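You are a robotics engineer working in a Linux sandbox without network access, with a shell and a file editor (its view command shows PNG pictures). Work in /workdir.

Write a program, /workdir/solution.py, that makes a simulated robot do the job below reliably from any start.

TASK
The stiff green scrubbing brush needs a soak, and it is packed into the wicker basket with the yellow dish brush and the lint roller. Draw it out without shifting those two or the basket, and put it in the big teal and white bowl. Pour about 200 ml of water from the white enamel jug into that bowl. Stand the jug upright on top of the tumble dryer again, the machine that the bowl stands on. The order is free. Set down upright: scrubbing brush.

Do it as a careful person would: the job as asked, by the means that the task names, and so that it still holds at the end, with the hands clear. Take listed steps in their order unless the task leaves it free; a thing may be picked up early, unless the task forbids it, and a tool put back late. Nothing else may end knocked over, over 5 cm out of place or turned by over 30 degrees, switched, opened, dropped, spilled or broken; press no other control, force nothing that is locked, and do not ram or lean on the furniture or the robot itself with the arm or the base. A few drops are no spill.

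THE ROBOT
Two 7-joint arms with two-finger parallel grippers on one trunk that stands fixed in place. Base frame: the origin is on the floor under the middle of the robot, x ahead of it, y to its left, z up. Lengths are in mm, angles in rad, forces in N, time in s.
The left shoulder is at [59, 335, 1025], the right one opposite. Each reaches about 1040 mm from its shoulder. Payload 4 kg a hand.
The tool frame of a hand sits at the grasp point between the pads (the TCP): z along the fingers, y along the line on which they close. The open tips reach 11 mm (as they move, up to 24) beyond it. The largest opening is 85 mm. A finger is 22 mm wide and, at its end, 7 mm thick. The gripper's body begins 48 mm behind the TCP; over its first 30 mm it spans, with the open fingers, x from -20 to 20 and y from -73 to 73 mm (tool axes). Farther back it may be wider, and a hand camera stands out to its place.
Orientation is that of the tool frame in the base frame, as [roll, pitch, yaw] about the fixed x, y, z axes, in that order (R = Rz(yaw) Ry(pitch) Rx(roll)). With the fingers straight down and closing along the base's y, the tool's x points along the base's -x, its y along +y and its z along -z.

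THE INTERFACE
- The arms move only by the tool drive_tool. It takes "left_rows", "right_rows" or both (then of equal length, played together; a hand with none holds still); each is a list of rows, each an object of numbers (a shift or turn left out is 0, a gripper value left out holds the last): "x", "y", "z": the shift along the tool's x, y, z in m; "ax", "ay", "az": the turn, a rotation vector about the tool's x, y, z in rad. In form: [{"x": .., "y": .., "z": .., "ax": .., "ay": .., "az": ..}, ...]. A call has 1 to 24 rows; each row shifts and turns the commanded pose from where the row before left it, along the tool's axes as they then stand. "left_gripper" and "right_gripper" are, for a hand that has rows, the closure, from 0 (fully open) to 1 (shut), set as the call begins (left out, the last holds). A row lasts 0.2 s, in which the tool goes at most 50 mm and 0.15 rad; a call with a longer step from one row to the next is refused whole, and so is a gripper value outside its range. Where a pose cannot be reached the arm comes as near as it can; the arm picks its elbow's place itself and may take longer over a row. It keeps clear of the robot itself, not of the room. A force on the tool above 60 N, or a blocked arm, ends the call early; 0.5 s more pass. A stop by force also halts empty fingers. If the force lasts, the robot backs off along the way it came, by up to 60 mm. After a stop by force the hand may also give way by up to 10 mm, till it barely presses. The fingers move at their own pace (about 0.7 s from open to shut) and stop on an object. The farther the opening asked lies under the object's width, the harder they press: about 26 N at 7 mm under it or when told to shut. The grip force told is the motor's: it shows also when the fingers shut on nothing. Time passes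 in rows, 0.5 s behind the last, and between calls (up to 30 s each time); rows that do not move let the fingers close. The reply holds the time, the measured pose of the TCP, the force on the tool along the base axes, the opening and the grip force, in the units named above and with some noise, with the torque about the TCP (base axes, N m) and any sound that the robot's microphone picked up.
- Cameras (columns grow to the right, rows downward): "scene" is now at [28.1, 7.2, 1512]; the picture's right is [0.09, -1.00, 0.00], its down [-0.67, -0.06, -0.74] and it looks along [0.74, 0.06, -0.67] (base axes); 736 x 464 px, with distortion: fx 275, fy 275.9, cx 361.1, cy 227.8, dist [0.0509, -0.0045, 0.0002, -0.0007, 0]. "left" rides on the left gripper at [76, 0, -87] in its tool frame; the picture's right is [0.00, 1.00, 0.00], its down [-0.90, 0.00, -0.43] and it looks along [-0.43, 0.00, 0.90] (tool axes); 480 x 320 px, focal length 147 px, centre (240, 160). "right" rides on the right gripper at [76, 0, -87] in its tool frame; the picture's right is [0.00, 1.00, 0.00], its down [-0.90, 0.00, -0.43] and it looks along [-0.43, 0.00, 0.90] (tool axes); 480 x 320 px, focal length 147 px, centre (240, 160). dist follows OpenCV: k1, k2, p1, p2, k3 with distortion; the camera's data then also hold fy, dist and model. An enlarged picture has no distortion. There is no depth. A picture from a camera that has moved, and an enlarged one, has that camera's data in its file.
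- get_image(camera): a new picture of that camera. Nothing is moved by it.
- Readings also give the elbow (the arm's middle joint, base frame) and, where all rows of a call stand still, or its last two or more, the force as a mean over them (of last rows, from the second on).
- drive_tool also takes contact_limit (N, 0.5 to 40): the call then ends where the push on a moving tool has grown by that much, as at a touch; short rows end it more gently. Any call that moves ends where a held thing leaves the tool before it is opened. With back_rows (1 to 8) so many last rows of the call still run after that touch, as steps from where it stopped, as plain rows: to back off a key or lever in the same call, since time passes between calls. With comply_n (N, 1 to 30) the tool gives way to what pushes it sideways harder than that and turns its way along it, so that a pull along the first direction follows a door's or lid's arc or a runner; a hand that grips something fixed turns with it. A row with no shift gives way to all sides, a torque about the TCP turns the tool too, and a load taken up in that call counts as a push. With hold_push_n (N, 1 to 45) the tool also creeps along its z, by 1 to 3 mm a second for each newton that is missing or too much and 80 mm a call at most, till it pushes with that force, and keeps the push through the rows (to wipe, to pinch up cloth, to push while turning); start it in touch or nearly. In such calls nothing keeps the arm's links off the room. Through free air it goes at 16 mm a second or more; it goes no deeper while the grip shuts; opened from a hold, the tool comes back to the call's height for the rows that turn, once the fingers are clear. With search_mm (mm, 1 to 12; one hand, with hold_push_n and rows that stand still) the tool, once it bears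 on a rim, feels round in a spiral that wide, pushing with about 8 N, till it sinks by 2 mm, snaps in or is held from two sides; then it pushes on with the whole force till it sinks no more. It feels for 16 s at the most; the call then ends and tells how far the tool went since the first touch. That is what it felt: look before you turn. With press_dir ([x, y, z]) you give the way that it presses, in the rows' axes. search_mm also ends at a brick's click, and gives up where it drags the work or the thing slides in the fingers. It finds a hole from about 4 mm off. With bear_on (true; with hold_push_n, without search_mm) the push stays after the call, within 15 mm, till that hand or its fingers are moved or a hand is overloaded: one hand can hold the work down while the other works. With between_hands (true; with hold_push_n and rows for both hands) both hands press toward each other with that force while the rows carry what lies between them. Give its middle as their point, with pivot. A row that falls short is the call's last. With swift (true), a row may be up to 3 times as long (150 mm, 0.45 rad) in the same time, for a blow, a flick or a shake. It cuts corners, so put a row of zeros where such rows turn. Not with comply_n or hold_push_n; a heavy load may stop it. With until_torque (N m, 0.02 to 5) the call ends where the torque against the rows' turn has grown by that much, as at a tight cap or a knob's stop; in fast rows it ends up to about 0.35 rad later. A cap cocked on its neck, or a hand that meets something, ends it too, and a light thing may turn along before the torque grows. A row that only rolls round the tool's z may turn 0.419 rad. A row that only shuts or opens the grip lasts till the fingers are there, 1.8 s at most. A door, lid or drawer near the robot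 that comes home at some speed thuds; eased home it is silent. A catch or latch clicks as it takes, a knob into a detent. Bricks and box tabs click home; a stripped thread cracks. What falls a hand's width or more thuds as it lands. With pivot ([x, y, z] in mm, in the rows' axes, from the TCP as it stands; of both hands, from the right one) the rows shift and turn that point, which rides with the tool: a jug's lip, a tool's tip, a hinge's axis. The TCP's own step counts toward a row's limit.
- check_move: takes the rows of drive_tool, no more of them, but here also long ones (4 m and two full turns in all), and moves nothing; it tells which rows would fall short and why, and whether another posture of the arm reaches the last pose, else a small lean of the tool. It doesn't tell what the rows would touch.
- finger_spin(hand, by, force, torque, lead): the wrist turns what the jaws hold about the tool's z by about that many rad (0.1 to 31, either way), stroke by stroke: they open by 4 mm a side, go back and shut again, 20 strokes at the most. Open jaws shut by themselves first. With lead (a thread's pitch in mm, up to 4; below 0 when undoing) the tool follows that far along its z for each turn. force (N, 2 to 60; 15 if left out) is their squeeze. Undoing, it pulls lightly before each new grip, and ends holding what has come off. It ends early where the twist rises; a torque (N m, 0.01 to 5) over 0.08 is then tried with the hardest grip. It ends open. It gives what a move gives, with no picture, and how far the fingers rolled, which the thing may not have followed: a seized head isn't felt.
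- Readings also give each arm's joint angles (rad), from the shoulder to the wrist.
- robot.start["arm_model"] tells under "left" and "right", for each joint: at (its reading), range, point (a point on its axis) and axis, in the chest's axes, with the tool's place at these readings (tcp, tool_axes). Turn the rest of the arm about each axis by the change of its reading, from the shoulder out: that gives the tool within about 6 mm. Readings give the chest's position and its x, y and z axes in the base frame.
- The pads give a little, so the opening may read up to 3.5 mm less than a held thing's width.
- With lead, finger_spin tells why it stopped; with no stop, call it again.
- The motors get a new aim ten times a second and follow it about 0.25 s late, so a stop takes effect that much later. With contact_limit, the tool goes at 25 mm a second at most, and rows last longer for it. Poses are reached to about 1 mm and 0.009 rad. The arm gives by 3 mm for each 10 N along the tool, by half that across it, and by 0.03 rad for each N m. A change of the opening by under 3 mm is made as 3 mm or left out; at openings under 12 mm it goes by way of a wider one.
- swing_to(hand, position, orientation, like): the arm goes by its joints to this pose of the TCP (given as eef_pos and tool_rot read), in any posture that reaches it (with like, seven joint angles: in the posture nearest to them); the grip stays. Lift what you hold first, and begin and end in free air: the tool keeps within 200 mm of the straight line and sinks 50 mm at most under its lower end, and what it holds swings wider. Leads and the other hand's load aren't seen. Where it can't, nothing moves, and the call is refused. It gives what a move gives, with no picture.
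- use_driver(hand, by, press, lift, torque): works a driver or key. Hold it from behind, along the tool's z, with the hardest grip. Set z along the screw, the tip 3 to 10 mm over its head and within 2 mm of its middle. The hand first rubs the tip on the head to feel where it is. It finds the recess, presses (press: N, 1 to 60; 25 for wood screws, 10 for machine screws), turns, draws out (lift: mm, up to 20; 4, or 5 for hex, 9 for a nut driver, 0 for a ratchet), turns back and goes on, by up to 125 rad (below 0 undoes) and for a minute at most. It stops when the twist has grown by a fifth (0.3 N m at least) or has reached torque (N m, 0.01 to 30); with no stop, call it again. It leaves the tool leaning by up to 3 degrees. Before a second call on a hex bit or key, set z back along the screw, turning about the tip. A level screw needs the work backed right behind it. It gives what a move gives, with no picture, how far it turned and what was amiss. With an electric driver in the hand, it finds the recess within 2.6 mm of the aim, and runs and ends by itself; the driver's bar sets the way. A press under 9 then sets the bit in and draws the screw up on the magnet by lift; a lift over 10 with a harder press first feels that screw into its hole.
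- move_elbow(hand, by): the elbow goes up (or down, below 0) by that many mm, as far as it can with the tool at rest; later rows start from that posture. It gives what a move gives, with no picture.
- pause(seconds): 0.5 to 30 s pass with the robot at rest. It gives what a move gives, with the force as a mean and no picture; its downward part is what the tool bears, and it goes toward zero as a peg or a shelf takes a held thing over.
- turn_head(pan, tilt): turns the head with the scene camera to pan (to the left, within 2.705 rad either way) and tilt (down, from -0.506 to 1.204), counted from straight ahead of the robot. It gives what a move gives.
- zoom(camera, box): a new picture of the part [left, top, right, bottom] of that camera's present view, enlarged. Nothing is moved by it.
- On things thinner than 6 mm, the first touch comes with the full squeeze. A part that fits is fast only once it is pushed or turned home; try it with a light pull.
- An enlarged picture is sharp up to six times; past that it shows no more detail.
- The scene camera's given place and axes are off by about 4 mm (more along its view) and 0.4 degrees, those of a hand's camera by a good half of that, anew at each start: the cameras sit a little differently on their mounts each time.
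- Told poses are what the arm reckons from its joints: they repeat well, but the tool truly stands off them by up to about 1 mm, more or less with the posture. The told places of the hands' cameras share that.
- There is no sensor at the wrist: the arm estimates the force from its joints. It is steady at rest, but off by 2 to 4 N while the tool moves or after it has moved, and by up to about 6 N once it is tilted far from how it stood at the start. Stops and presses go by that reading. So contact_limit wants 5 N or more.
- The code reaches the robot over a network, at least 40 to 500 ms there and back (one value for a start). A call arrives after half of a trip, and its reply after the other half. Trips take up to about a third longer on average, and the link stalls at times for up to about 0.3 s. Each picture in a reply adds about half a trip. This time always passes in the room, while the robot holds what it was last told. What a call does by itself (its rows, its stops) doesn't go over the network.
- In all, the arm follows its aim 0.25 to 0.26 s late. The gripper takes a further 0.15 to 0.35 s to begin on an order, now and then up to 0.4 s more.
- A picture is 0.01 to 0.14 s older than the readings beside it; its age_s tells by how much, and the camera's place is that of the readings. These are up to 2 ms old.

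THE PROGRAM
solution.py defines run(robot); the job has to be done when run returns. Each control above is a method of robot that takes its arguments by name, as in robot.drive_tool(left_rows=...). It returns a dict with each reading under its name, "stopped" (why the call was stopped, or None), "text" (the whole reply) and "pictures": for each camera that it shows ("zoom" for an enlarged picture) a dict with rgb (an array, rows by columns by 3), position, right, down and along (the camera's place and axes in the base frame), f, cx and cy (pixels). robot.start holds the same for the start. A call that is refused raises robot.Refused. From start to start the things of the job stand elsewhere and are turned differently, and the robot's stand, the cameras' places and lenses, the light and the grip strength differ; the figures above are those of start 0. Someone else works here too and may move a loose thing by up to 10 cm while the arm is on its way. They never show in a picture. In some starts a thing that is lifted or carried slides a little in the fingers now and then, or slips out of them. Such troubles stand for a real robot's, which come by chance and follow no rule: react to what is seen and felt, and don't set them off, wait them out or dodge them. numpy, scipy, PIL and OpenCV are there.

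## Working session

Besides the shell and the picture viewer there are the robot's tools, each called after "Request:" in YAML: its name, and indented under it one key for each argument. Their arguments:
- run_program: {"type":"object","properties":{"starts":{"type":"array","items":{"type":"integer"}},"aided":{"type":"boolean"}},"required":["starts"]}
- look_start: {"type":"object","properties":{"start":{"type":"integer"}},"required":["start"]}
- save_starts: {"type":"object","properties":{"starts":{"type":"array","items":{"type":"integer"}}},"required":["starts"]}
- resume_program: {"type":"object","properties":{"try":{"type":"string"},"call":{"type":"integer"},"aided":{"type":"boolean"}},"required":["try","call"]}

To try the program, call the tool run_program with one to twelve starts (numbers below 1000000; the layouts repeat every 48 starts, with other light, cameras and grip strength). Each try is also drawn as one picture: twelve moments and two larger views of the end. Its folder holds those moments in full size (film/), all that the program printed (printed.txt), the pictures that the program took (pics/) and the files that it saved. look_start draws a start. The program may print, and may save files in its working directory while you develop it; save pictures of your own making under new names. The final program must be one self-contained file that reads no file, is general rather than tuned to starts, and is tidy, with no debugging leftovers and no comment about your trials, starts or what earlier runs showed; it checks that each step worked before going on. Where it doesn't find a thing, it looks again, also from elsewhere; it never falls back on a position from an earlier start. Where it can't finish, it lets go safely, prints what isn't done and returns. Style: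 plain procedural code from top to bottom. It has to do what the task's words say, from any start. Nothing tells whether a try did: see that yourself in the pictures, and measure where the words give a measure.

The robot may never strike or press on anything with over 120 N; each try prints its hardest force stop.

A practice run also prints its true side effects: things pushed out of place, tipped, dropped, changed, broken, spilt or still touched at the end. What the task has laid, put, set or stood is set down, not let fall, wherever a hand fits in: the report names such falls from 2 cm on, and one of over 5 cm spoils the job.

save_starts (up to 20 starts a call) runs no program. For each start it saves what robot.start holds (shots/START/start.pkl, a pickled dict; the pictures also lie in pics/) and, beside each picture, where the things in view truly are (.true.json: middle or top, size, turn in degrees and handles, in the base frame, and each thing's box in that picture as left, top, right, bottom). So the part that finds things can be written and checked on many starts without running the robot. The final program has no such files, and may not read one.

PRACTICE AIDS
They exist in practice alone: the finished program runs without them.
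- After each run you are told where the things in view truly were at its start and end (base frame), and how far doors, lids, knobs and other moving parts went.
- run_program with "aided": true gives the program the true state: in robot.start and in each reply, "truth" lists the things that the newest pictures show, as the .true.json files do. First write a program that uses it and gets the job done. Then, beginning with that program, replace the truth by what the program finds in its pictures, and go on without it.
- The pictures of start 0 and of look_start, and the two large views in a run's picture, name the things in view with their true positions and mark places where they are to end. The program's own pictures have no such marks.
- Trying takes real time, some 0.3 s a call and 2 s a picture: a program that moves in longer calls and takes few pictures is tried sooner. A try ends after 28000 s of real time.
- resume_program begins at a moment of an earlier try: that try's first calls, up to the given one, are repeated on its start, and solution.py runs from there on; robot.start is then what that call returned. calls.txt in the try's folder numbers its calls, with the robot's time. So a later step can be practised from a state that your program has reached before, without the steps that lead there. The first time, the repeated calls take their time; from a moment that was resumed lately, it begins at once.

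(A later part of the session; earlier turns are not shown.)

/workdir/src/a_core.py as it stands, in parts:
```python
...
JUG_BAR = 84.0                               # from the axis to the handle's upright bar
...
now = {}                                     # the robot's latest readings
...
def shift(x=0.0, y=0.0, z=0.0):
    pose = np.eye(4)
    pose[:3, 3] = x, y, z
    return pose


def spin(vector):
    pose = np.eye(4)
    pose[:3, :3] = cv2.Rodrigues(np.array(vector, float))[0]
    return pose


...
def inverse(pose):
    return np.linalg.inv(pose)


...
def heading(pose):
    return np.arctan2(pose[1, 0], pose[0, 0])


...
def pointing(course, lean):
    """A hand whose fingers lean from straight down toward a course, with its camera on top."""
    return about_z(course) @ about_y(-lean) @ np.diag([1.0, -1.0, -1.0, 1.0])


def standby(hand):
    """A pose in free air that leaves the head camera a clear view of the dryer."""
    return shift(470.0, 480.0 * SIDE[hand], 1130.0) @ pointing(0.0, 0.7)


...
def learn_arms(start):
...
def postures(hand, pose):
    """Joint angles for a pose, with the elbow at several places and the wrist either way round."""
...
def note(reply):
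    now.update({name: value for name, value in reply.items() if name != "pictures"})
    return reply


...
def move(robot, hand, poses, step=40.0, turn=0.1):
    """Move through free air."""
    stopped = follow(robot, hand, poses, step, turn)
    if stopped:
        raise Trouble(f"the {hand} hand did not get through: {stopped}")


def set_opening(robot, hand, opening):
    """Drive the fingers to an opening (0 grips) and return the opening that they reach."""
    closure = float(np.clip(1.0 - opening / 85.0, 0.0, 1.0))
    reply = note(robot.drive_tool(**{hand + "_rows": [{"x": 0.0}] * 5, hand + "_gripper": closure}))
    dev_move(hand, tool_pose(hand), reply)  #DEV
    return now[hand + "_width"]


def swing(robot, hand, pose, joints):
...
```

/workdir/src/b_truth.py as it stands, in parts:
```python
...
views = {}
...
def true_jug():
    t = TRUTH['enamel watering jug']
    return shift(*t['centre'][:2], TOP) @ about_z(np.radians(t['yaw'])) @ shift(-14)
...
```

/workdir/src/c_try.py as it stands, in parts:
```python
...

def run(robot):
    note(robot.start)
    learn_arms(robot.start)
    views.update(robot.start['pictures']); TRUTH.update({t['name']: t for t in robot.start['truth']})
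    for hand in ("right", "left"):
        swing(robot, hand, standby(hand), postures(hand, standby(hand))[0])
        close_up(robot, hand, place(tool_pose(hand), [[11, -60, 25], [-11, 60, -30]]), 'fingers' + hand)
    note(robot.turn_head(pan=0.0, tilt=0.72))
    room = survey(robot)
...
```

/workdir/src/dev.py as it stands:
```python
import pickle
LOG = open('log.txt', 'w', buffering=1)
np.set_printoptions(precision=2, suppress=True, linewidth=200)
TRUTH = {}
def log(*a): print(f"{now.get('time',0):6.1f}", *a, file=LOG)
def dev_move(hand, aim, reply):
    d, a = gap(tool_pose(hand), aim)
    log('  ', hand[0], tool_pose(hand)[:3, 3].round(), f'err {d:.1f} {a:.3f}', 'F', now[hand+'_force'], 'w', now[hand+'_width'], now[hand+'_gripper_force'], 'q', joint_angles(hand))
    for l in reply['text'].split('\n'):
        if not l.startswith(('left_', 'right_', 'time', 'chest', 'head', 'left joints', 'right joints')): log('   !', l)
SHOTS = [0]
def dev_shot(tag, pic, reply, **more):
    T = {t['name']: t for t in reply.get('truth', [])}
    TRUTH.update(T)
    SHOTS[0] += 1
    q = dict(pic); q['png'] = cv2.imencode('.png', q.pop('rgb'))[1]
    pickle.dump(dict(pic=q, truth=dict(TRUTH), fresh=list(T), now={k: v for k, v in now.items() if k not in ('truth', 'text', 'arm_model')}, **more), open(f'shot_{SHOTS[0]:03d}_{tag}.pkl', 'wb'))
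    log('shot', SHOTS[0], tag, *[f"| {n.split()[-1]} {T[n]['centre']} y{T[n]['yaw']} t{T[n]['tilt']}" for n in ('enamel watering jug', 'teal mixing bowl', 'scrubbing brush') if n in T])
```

Request:
run_program:
  starts: [8,2,3]
  aided: true

```text
start 8: the program ran to its end; ended at 200 s after 97 calls; force stops 0; side effects: none; picture: runs/008_start8/film.png
truly, at the start (base frame, mm): scrubbing brush middle [747.0, 200.0, 900.0], turned 0.0 degrees; teal mixing bowl middle [624.0, -167.0, 898.0], turned 159.0 degrees; enamel watering jug middle [888.0, -127.0, 925.0], turned -162.0 degrees; tumble dryer top top [745.0, 30.0, 850.0], turned -90.0 degrees; dish brush middle [750.0, 260.0, 878.0], turned 0.0 degrees; lint roller middle [750.0, 136.0, 884.0], turned 0.0 degrees; tumble dryer start button middle [454.0, -225.0, 760.0], slid to -0.0 (shut 0.0, open 2.0); washing machine power button middle [474.0, 520.0, 760.0], slid to -0.0 (shut 0.0, open 2.0); washing machine program dial middle [466.0, 675.0, 776.0], turned to 0.0 degrees (shut 0.0, open 315.0); tumble dryer power button middle [454.0, -120.0, 760.0], slid to -0.0 (shut 0.0, open 2.0); washing machine start button middle [474.0, 415.0, 760.0], slid to -0.0 (shut 0.0, open 2.0)
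truly, at the end (base frame, mm): scrubbing brush middle [624.0, -168.0, 924.0], turned -42.0 degrees; teal mixing bowl middle [624.0, -167.0, 898.0], turned 159.0 degrees; enamel watering jug middle [892.0, -137.0, 925.0], turned -98.0 degrees; tumble dryer top top [745.0, 30.0, 850.0], turned -90.0 degrees; dish brush middle [750.0, 260.0, 878.0], turned 0.0 degrees; lint roller middle [750.0, 136.0, 884.0], turned 0.0 degrees; washing machine power button middle [474.0, 520.0, 760.0], slid to -0.0 (shut 0.0, open 2.0); washing machine start button middle [474.0, 415.0, 760.0], slid to -0.0 (shut 0.0, open 2.0); orange hand towel middle [669.0, 668.0, 853.0], its own corners [[515.0, 883.0, 853.0], [517.0, 479.0, 854.0], [810.0, 464.0, 859.0], [810.0, 867.0, 857.0]], 100% lying open; washing machine program dial middle [466.0, 675.0, 776.0], turned to 0.0 degrees (shut 0.0, open 315.0); chest freezer lid middle [658.0, -730.0, 822.0], turned to -0.0 degrees (shut 0.0, open 80.0); tumble dryer start button middle [454.0, -225.0, 760.0], slid to -0.0 (shut 0.0, open 2.0); tumble dryer water tank middle [528.0, 218.0, 768.0], slid to 0.0 (shut 0.0, open 200.0)
truly, parts that move: tumble dryer start button slides from 0 (shut) to 2 (open) mm: -0 at the start, -0 to -0 on the way, -0 at the end; washing machine power button slides from 0 (shut) to 2 (open) mm: -0 at the start, -0 to -0 on the way, -0 at the end; washing machine program dial turns from 0 (shut) to 315 (open) degrees: 0 at the start, 0 to 0 on the way, 0 at the end; tumble dryer power button slides from 0 (shut) to 2 (open) mm: -0 at the start, -0 to -0 on the way, -0 at the end; washing machine start button slides from 0 (shut) to 2 (open) mm: -0 at the start, -0 to -0 on the way, -0 at the end; chest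 freezer lid turns from 0 (shut) to 80 (open) degrees: -0 at the start, -0 to -0 on the way, -0 at the end; tumble dryer water tank slides from 0 (shut) to 200 (open) mm: 0 at the start, 0 to 0 on the way, 0 at the end; tumble dryer program dial turns from 0 (shut) to 315 (open) degrees: 0 at the start, 0 to 0 on the way, 0 at the end

start 2: the program crashed; ended at 197 s after 99 calls; force stops 0; side effects: scrubbing brush was dropped, not set down; scrubbing brush was let fall 8 cm into its place; picture: runs/008_start2/film.png
truly, at the start (base frame, mm): scrubbing brush middle [747.0, 188.0, 900.0], turned 0.0 degrees; teal mixing bowl middle [641.0, -111.0, 898.0], turned -175.0 degrees; enamel watering jug middle [873.0, -176.0, 925.0], turned 125.0 degrees; tumble dryer top top [745.0, 30.0, 850.0], turned -90.0 degrees; dish brush middle [750.0, 248.0, 878.0], turned 0.0 degrees; lint roller middle [750.0, 124.0, 884.0], turned 0.0 degrees; tumble dryer water tank middle [528.0, 218.0, 768.0], slid to 0.0 (shut 0.0, open 200.0); tumble dryer program dial middle [446.0, 35.0, 776.0], turned to 0.0 degrees (shut 0.0, open 315.0); wicker basket middle [750.0, 188.0, 915.0], turned 0.0 degrees
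truly, at the end (base frame, mm): scrubbing brush middle [734.0, 193.0, 900.0], turned -14.0 degrees; teal mixing bowl middle [641.0, -111.0, 898.0], turned -175.0 degrees; enamel watering jug middle [868.0, -197.0, 925.0], turned -101.0 degrees; tumble dryer top top [745.0, 30.0, 850.0], turned -90.0 degrees; dish brush middle [750.0, 248.0, 878.0], turned 0.0 degrees; lint roller middle [750.0, 124.0, 884.0], turned 0.0 degrees; wicker basket middle [750.0, 188.0, 915.0], turned 0.0 degrees; tumble dryer cord middle [1007.0, 104.0, 1018.0]; tumble dryer plug middle [1024.0, 110.0, 1250.0], turned -90.0 degrees; tumble dryer water tank middle [528.0, 218.0, 768.0], slid to 0.0 (shut 0.0, open 200.0); laundry detergent pod middle [894.0, 452.0, 862.0], turned -90.0 degrees; clothes peg middle [886.0, 89.0, 1387.0], turned 0.0 degrees; laundry detergent pod middle [946.0, 452.0, 862.0], turned -90.0 degrees; laundry pod tub middle [920.0, 480.0, 867.0], turned -90.0 degrees; clothes peg middle [886.0, 8.0, 1387.0], turned 0.0 degrees; laundry detergent pod middle [894.0, 508.0, 862.0], turned -90.0 degrees
truly, parts that move: tumble dryer water tank slides from 0 (shut) to 200 (open) mm: 0 at the start, 0 to 0 on the way, 0 at the end; tumble dryer program dial turns from 0 (shut) to 315 (open) degrees: 0 at the start, 0 to 0 on the way, 0 at the end; chest freezer lid turns from 0 (shut) to 80 (open) degrees: -0 at the start, -0 to -0 on the way, -0 at the end; tumble dryer start button slides from 0 (shut) to 2 (open) mm: -0 at the start, -0 to -0 on the way, -0 at the end; washing machine power button slides from 0 (shut) to 2 (open) mm: -0 at the start, -0 to -0 on the way, -0 at the end; washing machine start button slides from 0 (shut) to 2 (open) mm: -0 at the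 start, -0 to -0 on the way, -0 at the end; washing machine program dial turns from 0 (shut) to 315 (open) degrees: 0 at the start, 0 to 0 on the way, 0 at the end; tumble dryer power button slides from 0 (shut) to 2 (open) mm: -0 at the start, -0 to -0 on the way, -0 at the end
Traceback (most recent call last):
  File "solution.py", line 582, in run
    move(robot, 'left', [shift(z=145) @ grip], 15.0)
    ~~~~^^^^^^^^^^^^^^^^^^^^^^^^^^^^^^^^^^^^^^^^^^^^
  File "solution.py", line 302, in move
    raise Trouble(f"the {hand} hand did not get through: {stopped}")
<run_path>.Trouble: the left hand did not get through: stopped in row 10 (left hand): the held thing left the tool; the commanded pose is now the measured one

start 3: the program crashed; ended at 110 s after 49 calls; force stops 0; side effects: watering jug tipped; spilled 576 ml or g; watering jug was dropped, not set down; something was spilt; picture: runs/008_start3/film.png
truly, at the start (base frame, mm): scrubbing brush middle [618.0, 80.0, 900.0], turned 0.0 degrees; teal mixing bowl middle [510.0, -197.0, 898.0], turned -163.0 degrees; enamel watering jug middle [856.0, -180.0, 925.0], turned -90.0 degrees; tumble dryer top top [695.0, -20.0, 850.0], turned -90.0 degrees; dish brush middle [621.0, 140.0, 878.0], turned 0.0 degrees; lint roller middle [621.0, 16.0, 884.0], turned 0.0 degrees; wicker basket middle [621.0, 80.0, 915.0], turned 0.0 degrees; tumble dryer program dial middle [396.0, -15.0, 776.0], turned to 0.0 degrees (shut 0.0, open 315.0); tumble dryer start button middle [404.0, -275.0, 760.0], slid to -0.0 (shut 0.0, open 2.0); tumble dryer power button middle [404.0, -170.0, 760.0], slid to -0.0 (shut 0.0, open 2.0); tumble dryer water tank middle [478.0, 168.0, 768.0], slid to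 0.0 (shut 0.0, open 200.0)
truly, at the end (base frame, mm): scrubbing brush middle [618.0, 80.0, 900.0], turned 0.0 degrees; teal mixing bowl middle [510.0, -197.0, 898.0], turned -163.0 degrees; enamel watering jug middle [645.0, -259.0, 907.0], turned 164.0 degrees; tumble dryer top top [695.0, -20.0, 850.0], turned -90.0 degrees; dish brush middle [621.0, 140.0, 878.0], turned 0.0 degrees; lint roller middle [621.0, 16.0, 884.0], turned 0.0 degrees; orange hand towel middle [619.0, 618.0, 853.0], its own corners [[465.0, 833.0, 853.0], [467.0, 429.0, 854.0], [760.0, 414.0, 859.0], [760.0, 817.0, 857.0]], 100% lying open; clothes peg middle [836.0, -205.0, 1387.0], turned 0.0 degrees; washing machine power button middle [424.0, 470.0, 760.0], slid to -0.0 (shut 0.0, open 2.0); washing machine program dial middle [416.0, 625.0, 776.0], turned to 0.0 degrees (shut 0.0, open 315.0); washing machine start button middle [424.0, 365.0, 760.0], slid to -0.0 (shut 0.0, open 2.0); clothes peg middle [836.0, -124.0, 1387.0], turned 0.0 degrees; clothes peg middle [891.0, -164.0, 1387.0], turned 0.0 degrees; tumble dryer start button middle [404.0, -275.0, 760.0], slid to -0.0 (shut 0.0, open 2.0)
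truly, parts that move: tumble dryer program dial turns from 0 (shut) to 315 (open) degrees: 0 at the start, 0 to 0 on the way, 0 at the end; tumble dryer start button slides from 0 (shut) to 2 (open) mm: -0 at the start, -0 to -0 on the way, -0 at the end; tumble dryer power button slides from 0 (shut) to 2 (open) mm: -0 at the start, -0 to -0 on the way, -0 at the end; tumble dryer water tank slides from 0 (shut) to 200 (open) mm: 0 at the start, 0 to 0 on the way, 0 at the end; washing machine power button slides from 0 (shut) to 2 (open) mm: -0 at the start, -0 to -0 on the way, -0 at the end; washing machine program dial turns from 0 (shut) to 315 (open) degrees: 0 at the start, 0 to 0 on the way, 0 at the end; washing machine start button slides from 0 (shut) to 2 (open) mm: -0 at the start, -0 to -0 on the way, -0 at the end
Traceback (most recent call last):
  File "solution.py", line 552, in run
    move(robot, 'right', [pouring(room['bowl'], course, a) @ held for a in np.radians(np.linspace(last, 0, 15)[1:])], 20.0, 0.06)
    ~~~~^^^^^^^^^^^^^^^^^^^^^^^^^^^^^^^^^^^^^^^^^^^^^^^^^^^^^^^^^^^^^^^^^^^^^^^^^^^^^^^^^^^^^^^^^^^^^^^^^^^^^^^^^^^^^^^^^^^^^^^^^
  File "solution.py", line 302, in move
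    raise Trouble(f"the {hand} hand did not get through: {stopped}")
<run_path>.Trouble: the right hand did not get through: stopped in row 20 (right hand): the held thing left the tool; the commanded pose is now the measured one
```

```bash
cd /workdir; cat > tools/lg.sh <<'E'
#!/bin/bash
sed -e 's/ q \[.*//; s/\.0\b//g; s/| bowl [^|]*//; s/  */ /g' runs/$1/log.txt
E
chmod +x tools/lg.sh; tools/lg.sh 008_start3 | tail -n +9 | sed 's/| brush.*//' | grep -v "shot.*bowl"; echo; tools/lg.sh 008_start2 | grep -E "pinch|turned|jugtop|grip|lifted|held|down" | sed 's/| brush.*//';  tools/lg.sh 008_start2 | tail -12 | sed 's/| jug[^|]*//'
```

```text
 28.8 jug [ 856. -166. 850.] -90
 32.6 r [ 471. -482. 1130.] err 2.1 0.009 F [-1.5, 3.8, 0.9] w 85.2 0.1
 34.9 r [ 470. -480. 1129.] err 0.6 0.005 F [-2.4, 2.4, 0.9] w 85.2 0.1
 34.9 lean 1 pour course -45
 37.6 r [ 470. -480. 1130.] err 0 0.000 F [-1.5, 2.9, 0.9] w 26.4 0
 42.6 r [ 807. -258. 982.] err 1.2 0.004 F [-3.1, 1.6, 0.6] w 26.4 0
 42.6 shot 6 pregrip | jug [856, -180, 925] y-90 t0 
 46 r [ 849. -250. 955.] err 1 0.005 F [-2.7, 1.6, 1.3] w 26.4 0
 46 None
 46 shot 7 ingrip | jug [856, -180, 925] y-90 t0 
 48.6 r [ 849. -250. 955.] err 0 0.000 F [-1.5, 1.7, 1.2] w 8.8 21
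 48.6 shot 8 gripped | jug [856, -181, 925] y-90 t0 
 51.8 r [ 849. -252. 976.] err 0.7 0.005 F [-2.5, 1.1, -8.8] w 12 21.8
 51.8 shot 9 lifted | jug [849, -188, 935] y-85 t9 
 54.7 r [ 820. -257. 1075.] err 0.6 0.003 F [-1.1, 1.3, -7.6] w 8.8 21.6
 59.3 r [ 646. -341. 1071.] err 1.1 0.005 F [-3.2, 1.9, -8.4] w 8.8 22.2
 59.3 shot 10 held0 | jug [660, -319, 983] y-124 t55 
 63.8 r [ 642. -340. 1092.] err 1 0.003 F [-2.1, 1.9, -7.4] w 8.8 21.7
 67.5 shot 12 held35 | jug [662, -335, 1003] y-112 t65 
 73.2 r [ 632. -328. 1094.] err 0.8 0.001 F [-2.4, 2.4, -6.2] w 9.2 21.8
 76.9 shot 14 held50 | jug [653, -332, 1006] y-107 t70 
 80.1 r [ 625. -321. 1098.] err 0.4 0.001 F [-3.5, 3, -3.8] w 9.2 21.8
 83.8 shot 16 held56 | jug [649, -331, 1012] y-112 t73 
 87.1 r [ 617. -313. 1101.] err 0.9 0.006 F [-4.6, 2.7, -2.7] w 9.2 21.9
 90.8 shot 18 held62 | jug [644, -329, 1017] y-120 t77 
 94 r [ 609. -306. 1105.] err 0.6 0.008 F [-2.9, 0.4, -3.3] w 9.2 21.8
 97.7 shot 20 held68 | jug [640, -326, 1024] y-132 t81 
 101.1 r [ 601. -297. 1107.] err 0.5 0.003 F [-3.8, 0.5, -2.6] w 9.2 21.6
 104.8 shot 22 held74 | jug [633, -323, 1030] y-153 t85 
 110.1 r [ 649. -344. 1103.] err 32.1 0.246 F [-3.5, 1.8, 2.1] w 0 18.1
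 110.1 ! heard: thud
 110.1 ! stopped in row 20 (right hand): the held thing left the tool; the commanded pose is now the measured one

 22.3 shot 5 jugtop | jug [873, -176, 925] y125 t0 
 36.5 shot 6 prepinch | jug [873, -176, 925] y125 t0 
 41.1 shot 7 pinch | jug [871, -177, 925] y126 t0 
 46.6 shot 8 turned | jug [866, -189, 925] y-165 t0 
 55.6 shot 9 jugtop | jug [866, -189, 925] y-165 t0 
 61.5 shot 10 prepinch | jug [866, -189, 925] y-165 t0 
 66.1 shot 11 pinch | jug [864, -189, 925] y-164 t0 
 71 shot 12 turned | jug [873, -199, 925] y-105 t0 
 79.7 shot 13 jugtop | jug [873, -199, 925] y-105 t0 
 85.1 shot 14 pregrip | jug [873, -199, 925] y-105 t0 
 88.3 shot 15 ingrip | jug [873, -199, 925] y-105 t0 
 90.8 shot 16 gripped | jug [873, -200, 925] y-105 t0 
 93 shot 17 lifted | jug [872, -201, 942] y-104 t1 
 100 shot 18 held0 | jug [710, -218, 1039] y-50 t2 
 107.8 shot 20 held35 | jug [726, -242, 1027] y-49 t36 
 116.8 shot 22 held50 | jug [727, -242, 1021] y-48 t51 
 123.5 shot 24 held56 | jug [726, -241, 1023] y-47 t57 
 130.3 shot 26 held62 | jug [725, -239, 1025] y-46 t63 
 136.9 shot 28 held68 | jug [723, -236, 1029] y-44 t69 
 143.7 shot 30 held74 | jug [720, -232, 1032] y-40 t75 
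 153.9 shot 32 heldback | jug [838, -206, 1041] y-101 t2 
 160.1 shot 33 down | jug [868, -200, 926] y-101 t1 
 171.7 shot 34 jugtop | jug [868, -197, 925] y-101 t0 
 194.3 shot 40 brushgrip | jug [868, -197, 925] y-101 t0 
 197 ! stopped in row 10 (left hand): the held thing left the tool; the commanded pose is now the measured one
 178.6 True
 181.9 l [ 687. 201. 1055.] err 0.6 0.004 F [0, 0.2, 0.7] w 85 0.1
 181.9 shot 38 brushtop | brush [747, 188, 900] y0 t0
 184.4 l [ 687. 201. 1054.] err 0 0.000 F [-0.3, 0.4, 0.9] w 55.4 0.1
 187 l [ 743. 188. 1020.] err 1.4 0.004 F [-1, -0.9, 1.2] w 55.4 0.2
 187 shot 39 prebrush | brush [747, 188, 900] y0 t0
 191.3 l [741. 188. 938.] err 1.1 0.004 F [-0.2, 0.5, -0.4] w 55.4 0
 191.3 None
 194.3 l [741. 188. 939.] err 0 0.000 F [-1, 0.4, 1.5] w 26.1 27.9
 194.3 shot 40 brushgrip | brush [690, 189, 900] y-1 t0
 197 l [ 742. 188. 1062.] err 22.5 0.006 F [-0.5, 0.5, 1.4] w 0 21.9
 197 ! stopped in row 10 (left hand): the held thing left the tool; the commanded pose is now the measured one
```

```bash
cd /workdir; python3 - <<'E'
s=open('src/c_try.py').read()
open('src/c_head.py','w').write(s[:s.index('def run(robot)')])
E
cat > src/x_grip.py <<'E'
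def hg(jug, lean, beta, s, h):
    return jug @ shift(JUG_BAR, 0.0, h) @ pointing(np.pi / 2 + np.radians(beta), lean) @ shift(z=-s)
def tj(robot):
    r = robot.get_image(camera='right'); TRUTH.update({t['name']: t for t in r['truth']}); t = TRUTH['enamel watering jug']
    return t
def run(robot):
    note(robot.start); learn_arms(robot.start)
    views.update(robot.start['pictures']); TRUTH.update({t['name']: t for t in robot.start['truth']})
    swing(robot, 'right', standby('right'), postures('right', standby('right'))[1])
    set_opening(robot, 'right', 26)
    jug0 = true_jug()
    move(robot, 'right', [shift(z=60) @ hg(jug0, 1.0, 10, 60, 101)])
    for L, b, s, h in VARIANTS:
        jug = true_jug()
        move(robot, 'right', [hg(jug, L, 10, 55, 101)])
        move(robot, 'right', [hg(jug, L, 10, s, 101)], 10)
        set_opening(robot, 'right', 14)
        g = hg(jug, L, b, s, h)
        move(robot, 'right', [g], 3, 0.04)
        set_opening(robot, 'right', 0)
        t0 = tj(robot); out = [f"L{L} b{b} s{s} h{h}: w{now['right_width']} F{now['right_gripper_force']} d{np.round(true_jug()[:2,3]-jug[:2,3])} y{t0['yaw']-np.degrees(heading(jug)):.0f} t{t0['tilt']}"]
        up = shift(z=45) @ g
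        def pitched(a): return shift(z=45) @ jug @ shift(JUG_BAR, 0, h) @ spin([a, 0, 0]) @ shift(-JUG_BAR, 0, -h) @ inverse(jug) @ g
        for name, pose in (('up', up), ('p+', pitched(0.17)), ('p-', pitched(-0.17)), ('back', up)):
            move(robot, 'right', [pose], 8, 0.04); note(robot.pause(seconds=1.5))
            t = tj(robot)
            out.append(f"{name} w{now['right_width']} t{t['tilt']} y{t['yaw']-t0['yaw']:.0f} d{np.round(np.array(t['centre'])-t0['centre']-[0,0,45])}")
            if name == 'up' and t['tilt'] > 14: break
        print(' | '.join(out))
        move(robot, 'right', [g], 6, 0.04)
        set_opening(robot, 'right', 14)
        move(robot, 'right', [hg(jug, L, 10, s, 101)], 3, 0.04)
        set_opening(robot, 'right', 26)
        move(robot, 'right', [hg(jug, L, 10, 55, 101)], 10)
        tj(robot)
VARIANTS = [(1.0, -3, 14, 110), (1.25, -3, 10, 111), (1.0, 5, 8, 110), (0.8, 3, 12, 108), (1.0, -3, 14, 101), (1.0, 3, 10, 114), (1.25, 5, 5, 115)]
E
cat src/a_core.py src/dev.py src/b_truth.py src/c_head.py src/x_grip.py > solution.py
```

```text
(no output)
```

Request:
run_program:
  starts: [3]
  aided: true

```text
start 3: the program crashed; ended at 36 s after 10 calls; force stops 0; side effects: watering jug is still touched; something was spilt; picture: runs/009_start3/film.png
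truly, at the start (base frame, mm): scrubbing brush middle [618.0, 80.0, 900.0], turned 0.0 degrees; teal mixing bowl middle [510.0, -197.0, 898.0], turned -163.0 degrees; enamel watering jug middle [856.0, -180.0, 925.0], turned -90.0 degrees; tumble dryer top top [695.0, -20.0, 850.0], turned -90.0 degrees; dish brush middle [621.0, 140.0, 878.0], turned 0.0 degrees; lint roller middle [621.0, 16.0, 884.0], turned 0.0 degrees; wicker basket middle [621.0, 80.0, 915.0], turned 0.0 degrees; tumble dryer program dial middle [396.0, -15.0, 776.0], turned to 0.0 degrees (shut 0.0, open 315.0); tumble dryer start button middle [404.0, -275.0, 760.0], slid to -0.0 (shut 0.0, open 2.0); tumble dryer power button middle [404.0, -170.0, 760.0], slid to -0.0 (shut 0.0, open 2.0); tumble dryer water tank middle [478.0, 168.0, 768.0], slid to 0.0 (shut 0.0, open 200.0)
truly, at the end (base frame, mm): scrubbing brush middle [618.0, 80.0, 900.0], turned 0.0 degrees; teal mixing bowl middle [510.0, -197.0, 898.0], turned -163.0 degrees; enamel watering jug middle [871.0, -213.0, 925.0], turned -104.0 degrees; tumble dryer top top [695.0, -20.0, 850.0], turned -90.0 degrees; dish brush middle [621.0, 140.0, 878.0], turned 0.0 degrees; lint roller middle [621.0, 16.0, 884.0], turned 0.0 degrees; wicker basket middle [621.0, 80.0, 915.0], turned 0.0 degrees; tumble dryer cord middle [957.0, 54.0, 1018.0]; tumble dryer program dial middle [396.0, -15.0, 776.0], turned to 0.0 degrees (shut 0.0, open 315.0); tumble dryer water tank middle [478.0, 168.0, 768.0], slid to 0.0 (shut 0.0, open 200.0)
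truly, parts that move: tumble dryer program dial turns from 0 (shut) to 315 (open) degrees: 0 at the start, 0 to 0 on the way, 0 at the end; tumble dryer start button slides from 0 (shut) to 2 (open) mm: -0 at the start, -0 to -0 on the way, -0 at the end; tumble dryer power button slides from 0 (shut) to 2 (open) mm: -0 at the start, -0 to -0 on the way, -0 at the end; tumble dryer water tank slides from 0 (shut) to 200 (open) mm: 0 at the start, 0 to 0 on the way, 0 at the end
Traceback (most recent call last):
  File "solution.py", line 522, in run
    move(robot, 'right', [pose], 8, 0.04); note(robot.pause(seconds=1.5))
    ~~~~^^^^^^^^^^^^^^^^^^^^^^^^^^^^^^^^^
  File "solution.py", line 302, in move
    raise Trouble(f"the {hand} hand did not get through: {stopped}")
<run_path>.Trouble: the right hand did not get through: stopped in row 8 (right hand): the held thing left the tool; the commanded pose is now the measured one
```

```bash
cd /workdir && ls && ls src tools runs && cat src/a_core.py
```

```text
pics
runs
shots
solution.py
src
start0
tools
view
runs:
002_start0
003_start7
004_start7
005_start7
005_start8
006_start7
007_start7
008_start2
008_start3
008_start8
009_start3

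src:
a_core.py
b_truth.py
c_head.py
c_try.py
dev.py
x_grip.py

tools:
base.py
fake.py
kin.py
lg.sh
pv.py
sheet.py
tab.py
"""Pour 200 ml from the enamel jug into the teal bowl, then stand the scrubbing brush in the bowl.

The right hand turns the jug on the spot by its rim until the handle is on the right, takes it with one
finger through the handle, pours while the head camera measures the pool in the bowl, and stands it back.
The left hand then lifts the brush straight out of the basket and lowers it into the bowl until it bears.

Lengths are in mm and angles in rad. A pose is a 4 x 4 matrix in the base frame.
"""
import cv2
import numpy as np
from scipy import ndimage, optimize
from scipy.spatial.transform import Rotation

WANTED_ML = 200.0
TOP = 850.0                                  # height of the dryer's top

# The jug's frame stands in the middle of its foot, with x toward the handle.
JUG_HEIGHT = 150.0
JUG_RADIUS = 50.0
JUG_WALL = 3.5
JUG_BAR = 84.0                               # from the axis to the handle's upright bar
JUG_LIP = np.array([-57.0, 0.0, 147.0])

BOWL_RADIUS = 110.0
BOWL_RIM = TOP + 96.0

BASKET_HALF = np.array([180.0, 125.0])
BASKET_RIM = TOP + 130.0

CAMERA_IN_TOOL = np.array([76.0, 0.0, -87.0])
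SIDE = {"left": 1.0, "right": -1.0}

now = {}                                     # the robot's latest readings
arms = {}                                    # joint axes of each arm with all joints at zero


class Trouble(Exception):
    """A step did not work; the text says why."""


# ---------------------------------------------------------------- poses

def shift(x=0.0, y=0.0, z=0.0):
    pose = np.eye(4)
    pose[:3, 3] = x, y, z
    return pose


def spin(vector):
    pose = np.eye(4)
    pose[:3, :3] = cv2.Rodrigues(np.array(vector, float))[0]
    return pose


def about_y(angle):
    return spin([0.0, angle, 0.0])


def about_z(angle):
    return spin([0.0, 0.0, angle])


def inverse(pose):
    return np.linalg.inv(pose)


def place(pose, points):
    return np.asarray(points, float) @ pose[:3, :3].T + pose[:3, 3]


def turn_between(a, b):
    """The rotation vector, in the axes of pose a, that turns it into pose b."""
    return Rotation.from_matrix(a[:3, :3].T @ b[:3, :3]).as_rotvec()


def gap(a, b):
    """The distance and the angle between two poses."""
    return np.linalg.norm(b[:3, 3] - a[:3, 3]), np.linalg.norm(turn_between(a, b))


def blend(a, b, share):
    pose = a @ spin(share * turn_between(a, b))
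    pose[:3, 3] = a[:3, 3] + share * (b[:3, 3] - a[:3, 3])
    return pose


def heading(pose):
    return np.arctan2(pose[1, 0], pose[0, 0])


def wrap(angle):
    return (angle + np.pi) % (2 * np.pi) - np.pi


def pointing(course, lean):
    """A hand whose fingers lean from straight down toward a course, with its camera on top."""
    return about_z(course) @ about_y(-lean) @ np.diag([1.0, -1.0, -1.0, 1.0])


def standby(hand):
    """A pose in free air that leaves the head camera a clear view of the dryer."""
    return shift(470.0, 480.0 * SIDE[hand], 1130.0) @ pointing(0.0, 0.7)


# ---------------------------------------------------------------- the arms' reach

def chain(arm, joints):
    """The tool's pose, and each joint's point and axis, at these joint angles."""
    moved, points, axes = np.eye(4), [], []
    for point, axis, angle in zip(arm["points"], arm["axes"], joints):
        points.append(place(moved, point))
        axes.append(moved[:3, :3] @ axis)
        step = spin(axis * angle)
        step[:3, 3] = point - step[:3, :3] @ point
        moved = moved @ step
    return moved @ arm["tool"], np.array(points), np.array(axes)


def learn_arms(start):
    chest = shift(*start["chest position"])
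    chest[:3, :3] = np.array(start["chest axes"]).T
    for hand, model in start["arm_model"].items():
        tool = shift(*model["tcp"])
        tool[:3, :3] = Rotation.from_matrix(np.array(model["tool_axes"]).T).as_matrix()
        told = {"points": place(chest, model["point"]), "axes": np.array(model["axis"]) @ chest[:3, :3].T,
                "tool": chest @ tool}
        tool, points, axes = chain(told, -np.array(model["at"]))
        arms[hand] = {"points": points, "axes": axes, "tool": tool, "range": np.array(model["range"]),
                      "shoulder": points[1], "upper": points[3, 2] - points[1, 2],
                      "fore": points[5, 2] - points[3, 2], "hand": tool[2, 3] - points[5, 2]}


def bearing(hand, point):
    """The course from a shoulder to a point."""
    away = np.asarray(point)[:2] - arms[hand]["shoulder"][:2]
    return np.arctan2(away[1], away[0])


def to_wrist(hand, pose):
    return place(pose, [0.0, 0.0, -arms[hand]["hand"]]) - arms[hand]["shoulder"]


def within_reach(hand, pose):
    arm = arms[hand]
    return 300.0 < np.linalg.norm(to_wrist(hand, pose)) < arm["upper"] + arm["fore"] - 14.0


def settle(hand, joints, pose):
    """The joint angles that reach a pose with the least change, as the arm's own control finds them."""
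    for _ in range(12):
        tool, points, axes = chain(arms[hand], joints)
        error = np.r_[(pose[:3, 3] - tool[:3, 3]) / 300.0, tool[:3, :3] @ turn_between(tool, pose)]
        if np.linalg.norm(error) < 0.004:
            return joints, points[3]
        slopes = np.r_[np.cross(axes, tool[:3, 3] - points).T / 300.0, axes.T]
        joints = joints + slopes.T @ np.linalg.solve(slopes @ slopes.T + 0.001 * np.eye(6), error)
    return None, None


def postures(hand, pose):
    """Joint angles for a pose, with the elbow at several places and the wrist either way round."""
    arm = arms[hand]
    span = to_wrist(hand, pose)
    length = np.linalg.norm(span)
    along = span / length
    above = np.array([0.0, 0.0, 1.0]) - along[2] * along
    above /= np.linalg.norm(above)
    rise = np.arccos((arm["upper"] ** 2 + length ** 2 - arm["fore"] ** 2) / (2 * arm["upper"] * length))
    signs = np.sign(arm["axes"].sum(axis=1))
    found = []
    for swivel in (-0.15, -0.5, 0.2, -0.85, 0.55):
        upper = np.cos(rise) * along + np.sin(rise) * place(spin(along * swivel * SIDE[hand]), above)
        fore = (span - arm["upper"] * upper) / arm["fore"]
        hinge = np.cross(upper, fore) / np.linalg.norm(np.cross(upper, fore))
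        shoulder = np.c_[np.cross(hinge, upper), hinge, upper]
        bend = np.arccos(upper @ fore)
        wrist = (shoulder @ about_y(bend)[:3, :3]).T @ pose[:3, :3] @ arm["tool"][:3, :3].T
        a, b, c = Rotation.from_matrix(wrist).as_euler("ZYZ")
        for last in ((a, b, c), (a + np.pi, -b, c + np.pi)):
            guess = wrap(signs * np.r_[Rotation.from_matrix(shoulder).as_euler("ZYZ"), bend, last])
            joints = settle(hand, guess, pose)[0]
            if joints is not None:
                found.append(joints)
    return found


def can_follow(hand, joints, poses):
    """Whether the arm gets through these poses off its joint limits and with its elbow up and out."""
    low, high = arms[hand]["range"].T
    last = chain(arms[hand], joints)[0]
    for pose in poses:
        distance, angle = gap(last, pose)
        count = int(max(distance / 25.0, angle / 0.07)) + 1
        for step in range(1, count + 1):
            joints, elbow = settle(hand, joints, blend(last, pose, step / count))
            if joints is None or min((joints - low).min(), (high - joints).min()) < 0.1:
                return False
            if elbow[2] < 1150.0 or elbow[1] * SIDE[hand] < 110.0:
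                return False
        last = pose
    return True


# ---------------------------------------------------------------- room for the hand

def hand_outline(opening):
    """Points on the outside of the fingers, the gripper's body, its camera and the wrist, in tool axes."""
    half = opening / 2
    tip = np.sqrt(57.0 ** 2 - (half - 5.5) ** 2) - 32.5
    slices = [(11, -11, half + 7, tip), (11, -11, half + 14, tip - 6), (11, -11, half + 14, tip - 22),
              (14, -14, half + 31, tip - 45), (20, -20, half / 2 + 49, tip - 68), (20, -20, 68, tip - 95),
              (96, -53, 20, -75), (96, -53, 20, -115), (77, -30, 48, -125), (77, -30, 48, -165)]
    slices += [(45, -45, 35, z) for z in range(-140, -341, -40)]
    return np.array([(x, y, z) for top, bottom, wide, z in slices for x in (top, bottom) for y in (-wide, wide)],
                    float)


def ring(radius, z, count=36):
    angles = np.linspace(0, 2 * np.pi, count, endpoint=False)
    return np.c_[radius * np.cos(angles), radius * np.sin(angles), np.full(count, z)]


def handle_outline():
    return np.array([(JUG_BAR + 4.5, y, z) for y in (-4.5, 4.5) for z in (45.0, 90.0, 128.0)])


def jug_outline():
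    return np.vstack([ring(JUG_RADIUS, z) for z in np.linspace(0.0, JUG_HEIGHT, 16)] + [handle_outline()])


def off_block(sideways, height):
    """The distance from an upright block, given the distances from its sides and over its top."""
    outside = np.hypot(np.maximum(sideways, 0), np.maximum(height, 0))
    return (outside + np.minimum(np.maximum(sideways, height), 0)).min()


def off_basket(points, basket):
    sideways = (np.abs(place(inverse(basket), points)[:, :2]) - BASKET_HALF).max(axis=1)
    return off_block(sideways, points[:, 2] - BASKET_RIM)


def off_bowl(points, bowl):
    return off_block(np.linalg.norm(points[:, :2] - bowl, axis=1) - BOWL_RADIUS, points[:, 2] - BOWL_RIM)


def clearance(points, room):
    """The least distance of these points from the bowl, the basket and the wall behind the dryer."""
    return min(off_bowl(points, room["bowl"]), off_basket(points, room["basket"]),
               room["wall"] - points[:, 0].max())


# ---------------------------------------------------------------- moving

def note(reply):
    now.update({name: value for name, value in reply.items() if name != "pictures"})
    return reply


def tool_pose(hand):
    pose = shift(*now[hand + "_eef_pos"])
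    pose[:3, :3] = Rotation.from_euler("xyz", now[hand + "_tool_rot"]).as_matrix()
    return pose


def joint_angles(hand):
    return np.array(now[hand + "_joint angles"], float)


def row_between(a, b):
    step = np.r_[place(inverse(a), b[:3, 3]) / 1000.0, turn_between(a, b)]
    return dict(zip(("x", "y", "z", "ax", "ay", "az"), map(float, step)))


def follow(robot, hand, poses, step=40.0, turn=0.1, touch=None):
    """Move through poses, easing in and out, by at most step and turn a row. Returns why it stopped, or None."""
    poses = [tool_pose(hand)] + list(poses)
    costs = [max(distance / step, angle / turn, 1e-6) for distance, angle in map(gap, poses, poses[1:])]
    marks = np.r_[0.0, np.cumsum(costs)]
    calls = int(np.ceil(marks[-1] / 22.0))
    count = int(np.ceil(marks[-1] / calls)) + 2
    pace = np.minimum(1.0, 0.4 * np.minimum(np.arange(1, count + 1), np.arange(count, 0, -1)))
    options = {} if touch is None else {"contact_limit": touch}
    for call in range(calls):
        way = [tool_pose(hand)]
        for mark in (call + np.cumsum(pace) / pace.sum()) * marks[-1] / calls:
            leg = min(np.searchsorted(marks, mark), len(costs)) - 1
            way.append(blend(poses[leg], poses[leg + 1], (mark - marks[leg]) / costs[leg]))
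        reply = note(robot.drive_tool(**{hand + "_rows": list(map(row_between, way, way[1:]))}, **options))
        dev_move(hand, way[-1], reply)  #DEV
        if reply["stopped"]:
            return reply["stopped"]
        distance, angle = gap(tool_pose(hand), way[-1])
        if distance > 10.0 or angle > 0.1:
            return "the arm fell short of its aim"
    return None


def move(robot, hand, poses, step=40.0, turn=0.1):
    """Move through free air."""
    stopped = follow(robot, hand, poses, step, turn)
    if stopped:
        raise Trouble(f"the {hand} hand did not get through: {stopped}")


def set_opening(robot, hand, opening):
    """Drive the fingers to an opening (0 grips) and return the opening that they reach."""
    closure = float(np.clip(1.0 - opening / 85.0, 0.0, 1.0))
    reply = note(robot.drive_tool(**{hand + "_rows": [{"x": 0.0}] * 5, hand + "_gripper": closure}))
    dev_move(hand, tool_pose(hand), reply)  #DEV
    return now[hand + "_width"]


def swing(robot, hand, pose, joints):
    turned = Rotation.from_matrix(pose[:3, :3]).as_euler("xyz")
    reply = note(robot.swing_to(hand=hand, position=pose[:3, 3].tolist(), orientation=turned.tolist(),
                                like=joints.tolist()))
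    dev_move(hand, pose, reply)  #DEV
    if reply["stopped"]:
        raise Trouble(f"the {hand} arm was stopped in its swing: {reply['stopped']}")


def retire(robot, hand):
    """Take the empty hand up clear of everything on the dryer, and then to its standby pose."""
    here, rest = tool_pose(hand), standby(hand)
    if gap(here, rest)[0] < 10.0:
        return
    if here[2, 3] < 1060.0:
        back = (here[2, 3] - 1060.0) * 0.4
        course = bearing(hand, here[:3, 3])
        move(robot, hand, [shift(back * np.cos(course), back * np.sin(course), 1060.0 - here[2, 3]) @ here])
    if follow(robot, hand, [rest]):
        swing(robot, hand, rest, postures(hand, rest)[0])


def get_ready(robot, hand, poses):
    """See to it that the empty arm stands so that it can follow these poses; False if no posture will do."""
    if can_follow(hand, joint_angles(hand), poses):
        return True
    for joints in postures(hand, standby(hand)):
        if can_follow(hand, joints, poses):
            retire(robot, hand)
            swing(robot, hand, standby(hand), joints)
            return True
    return False
```

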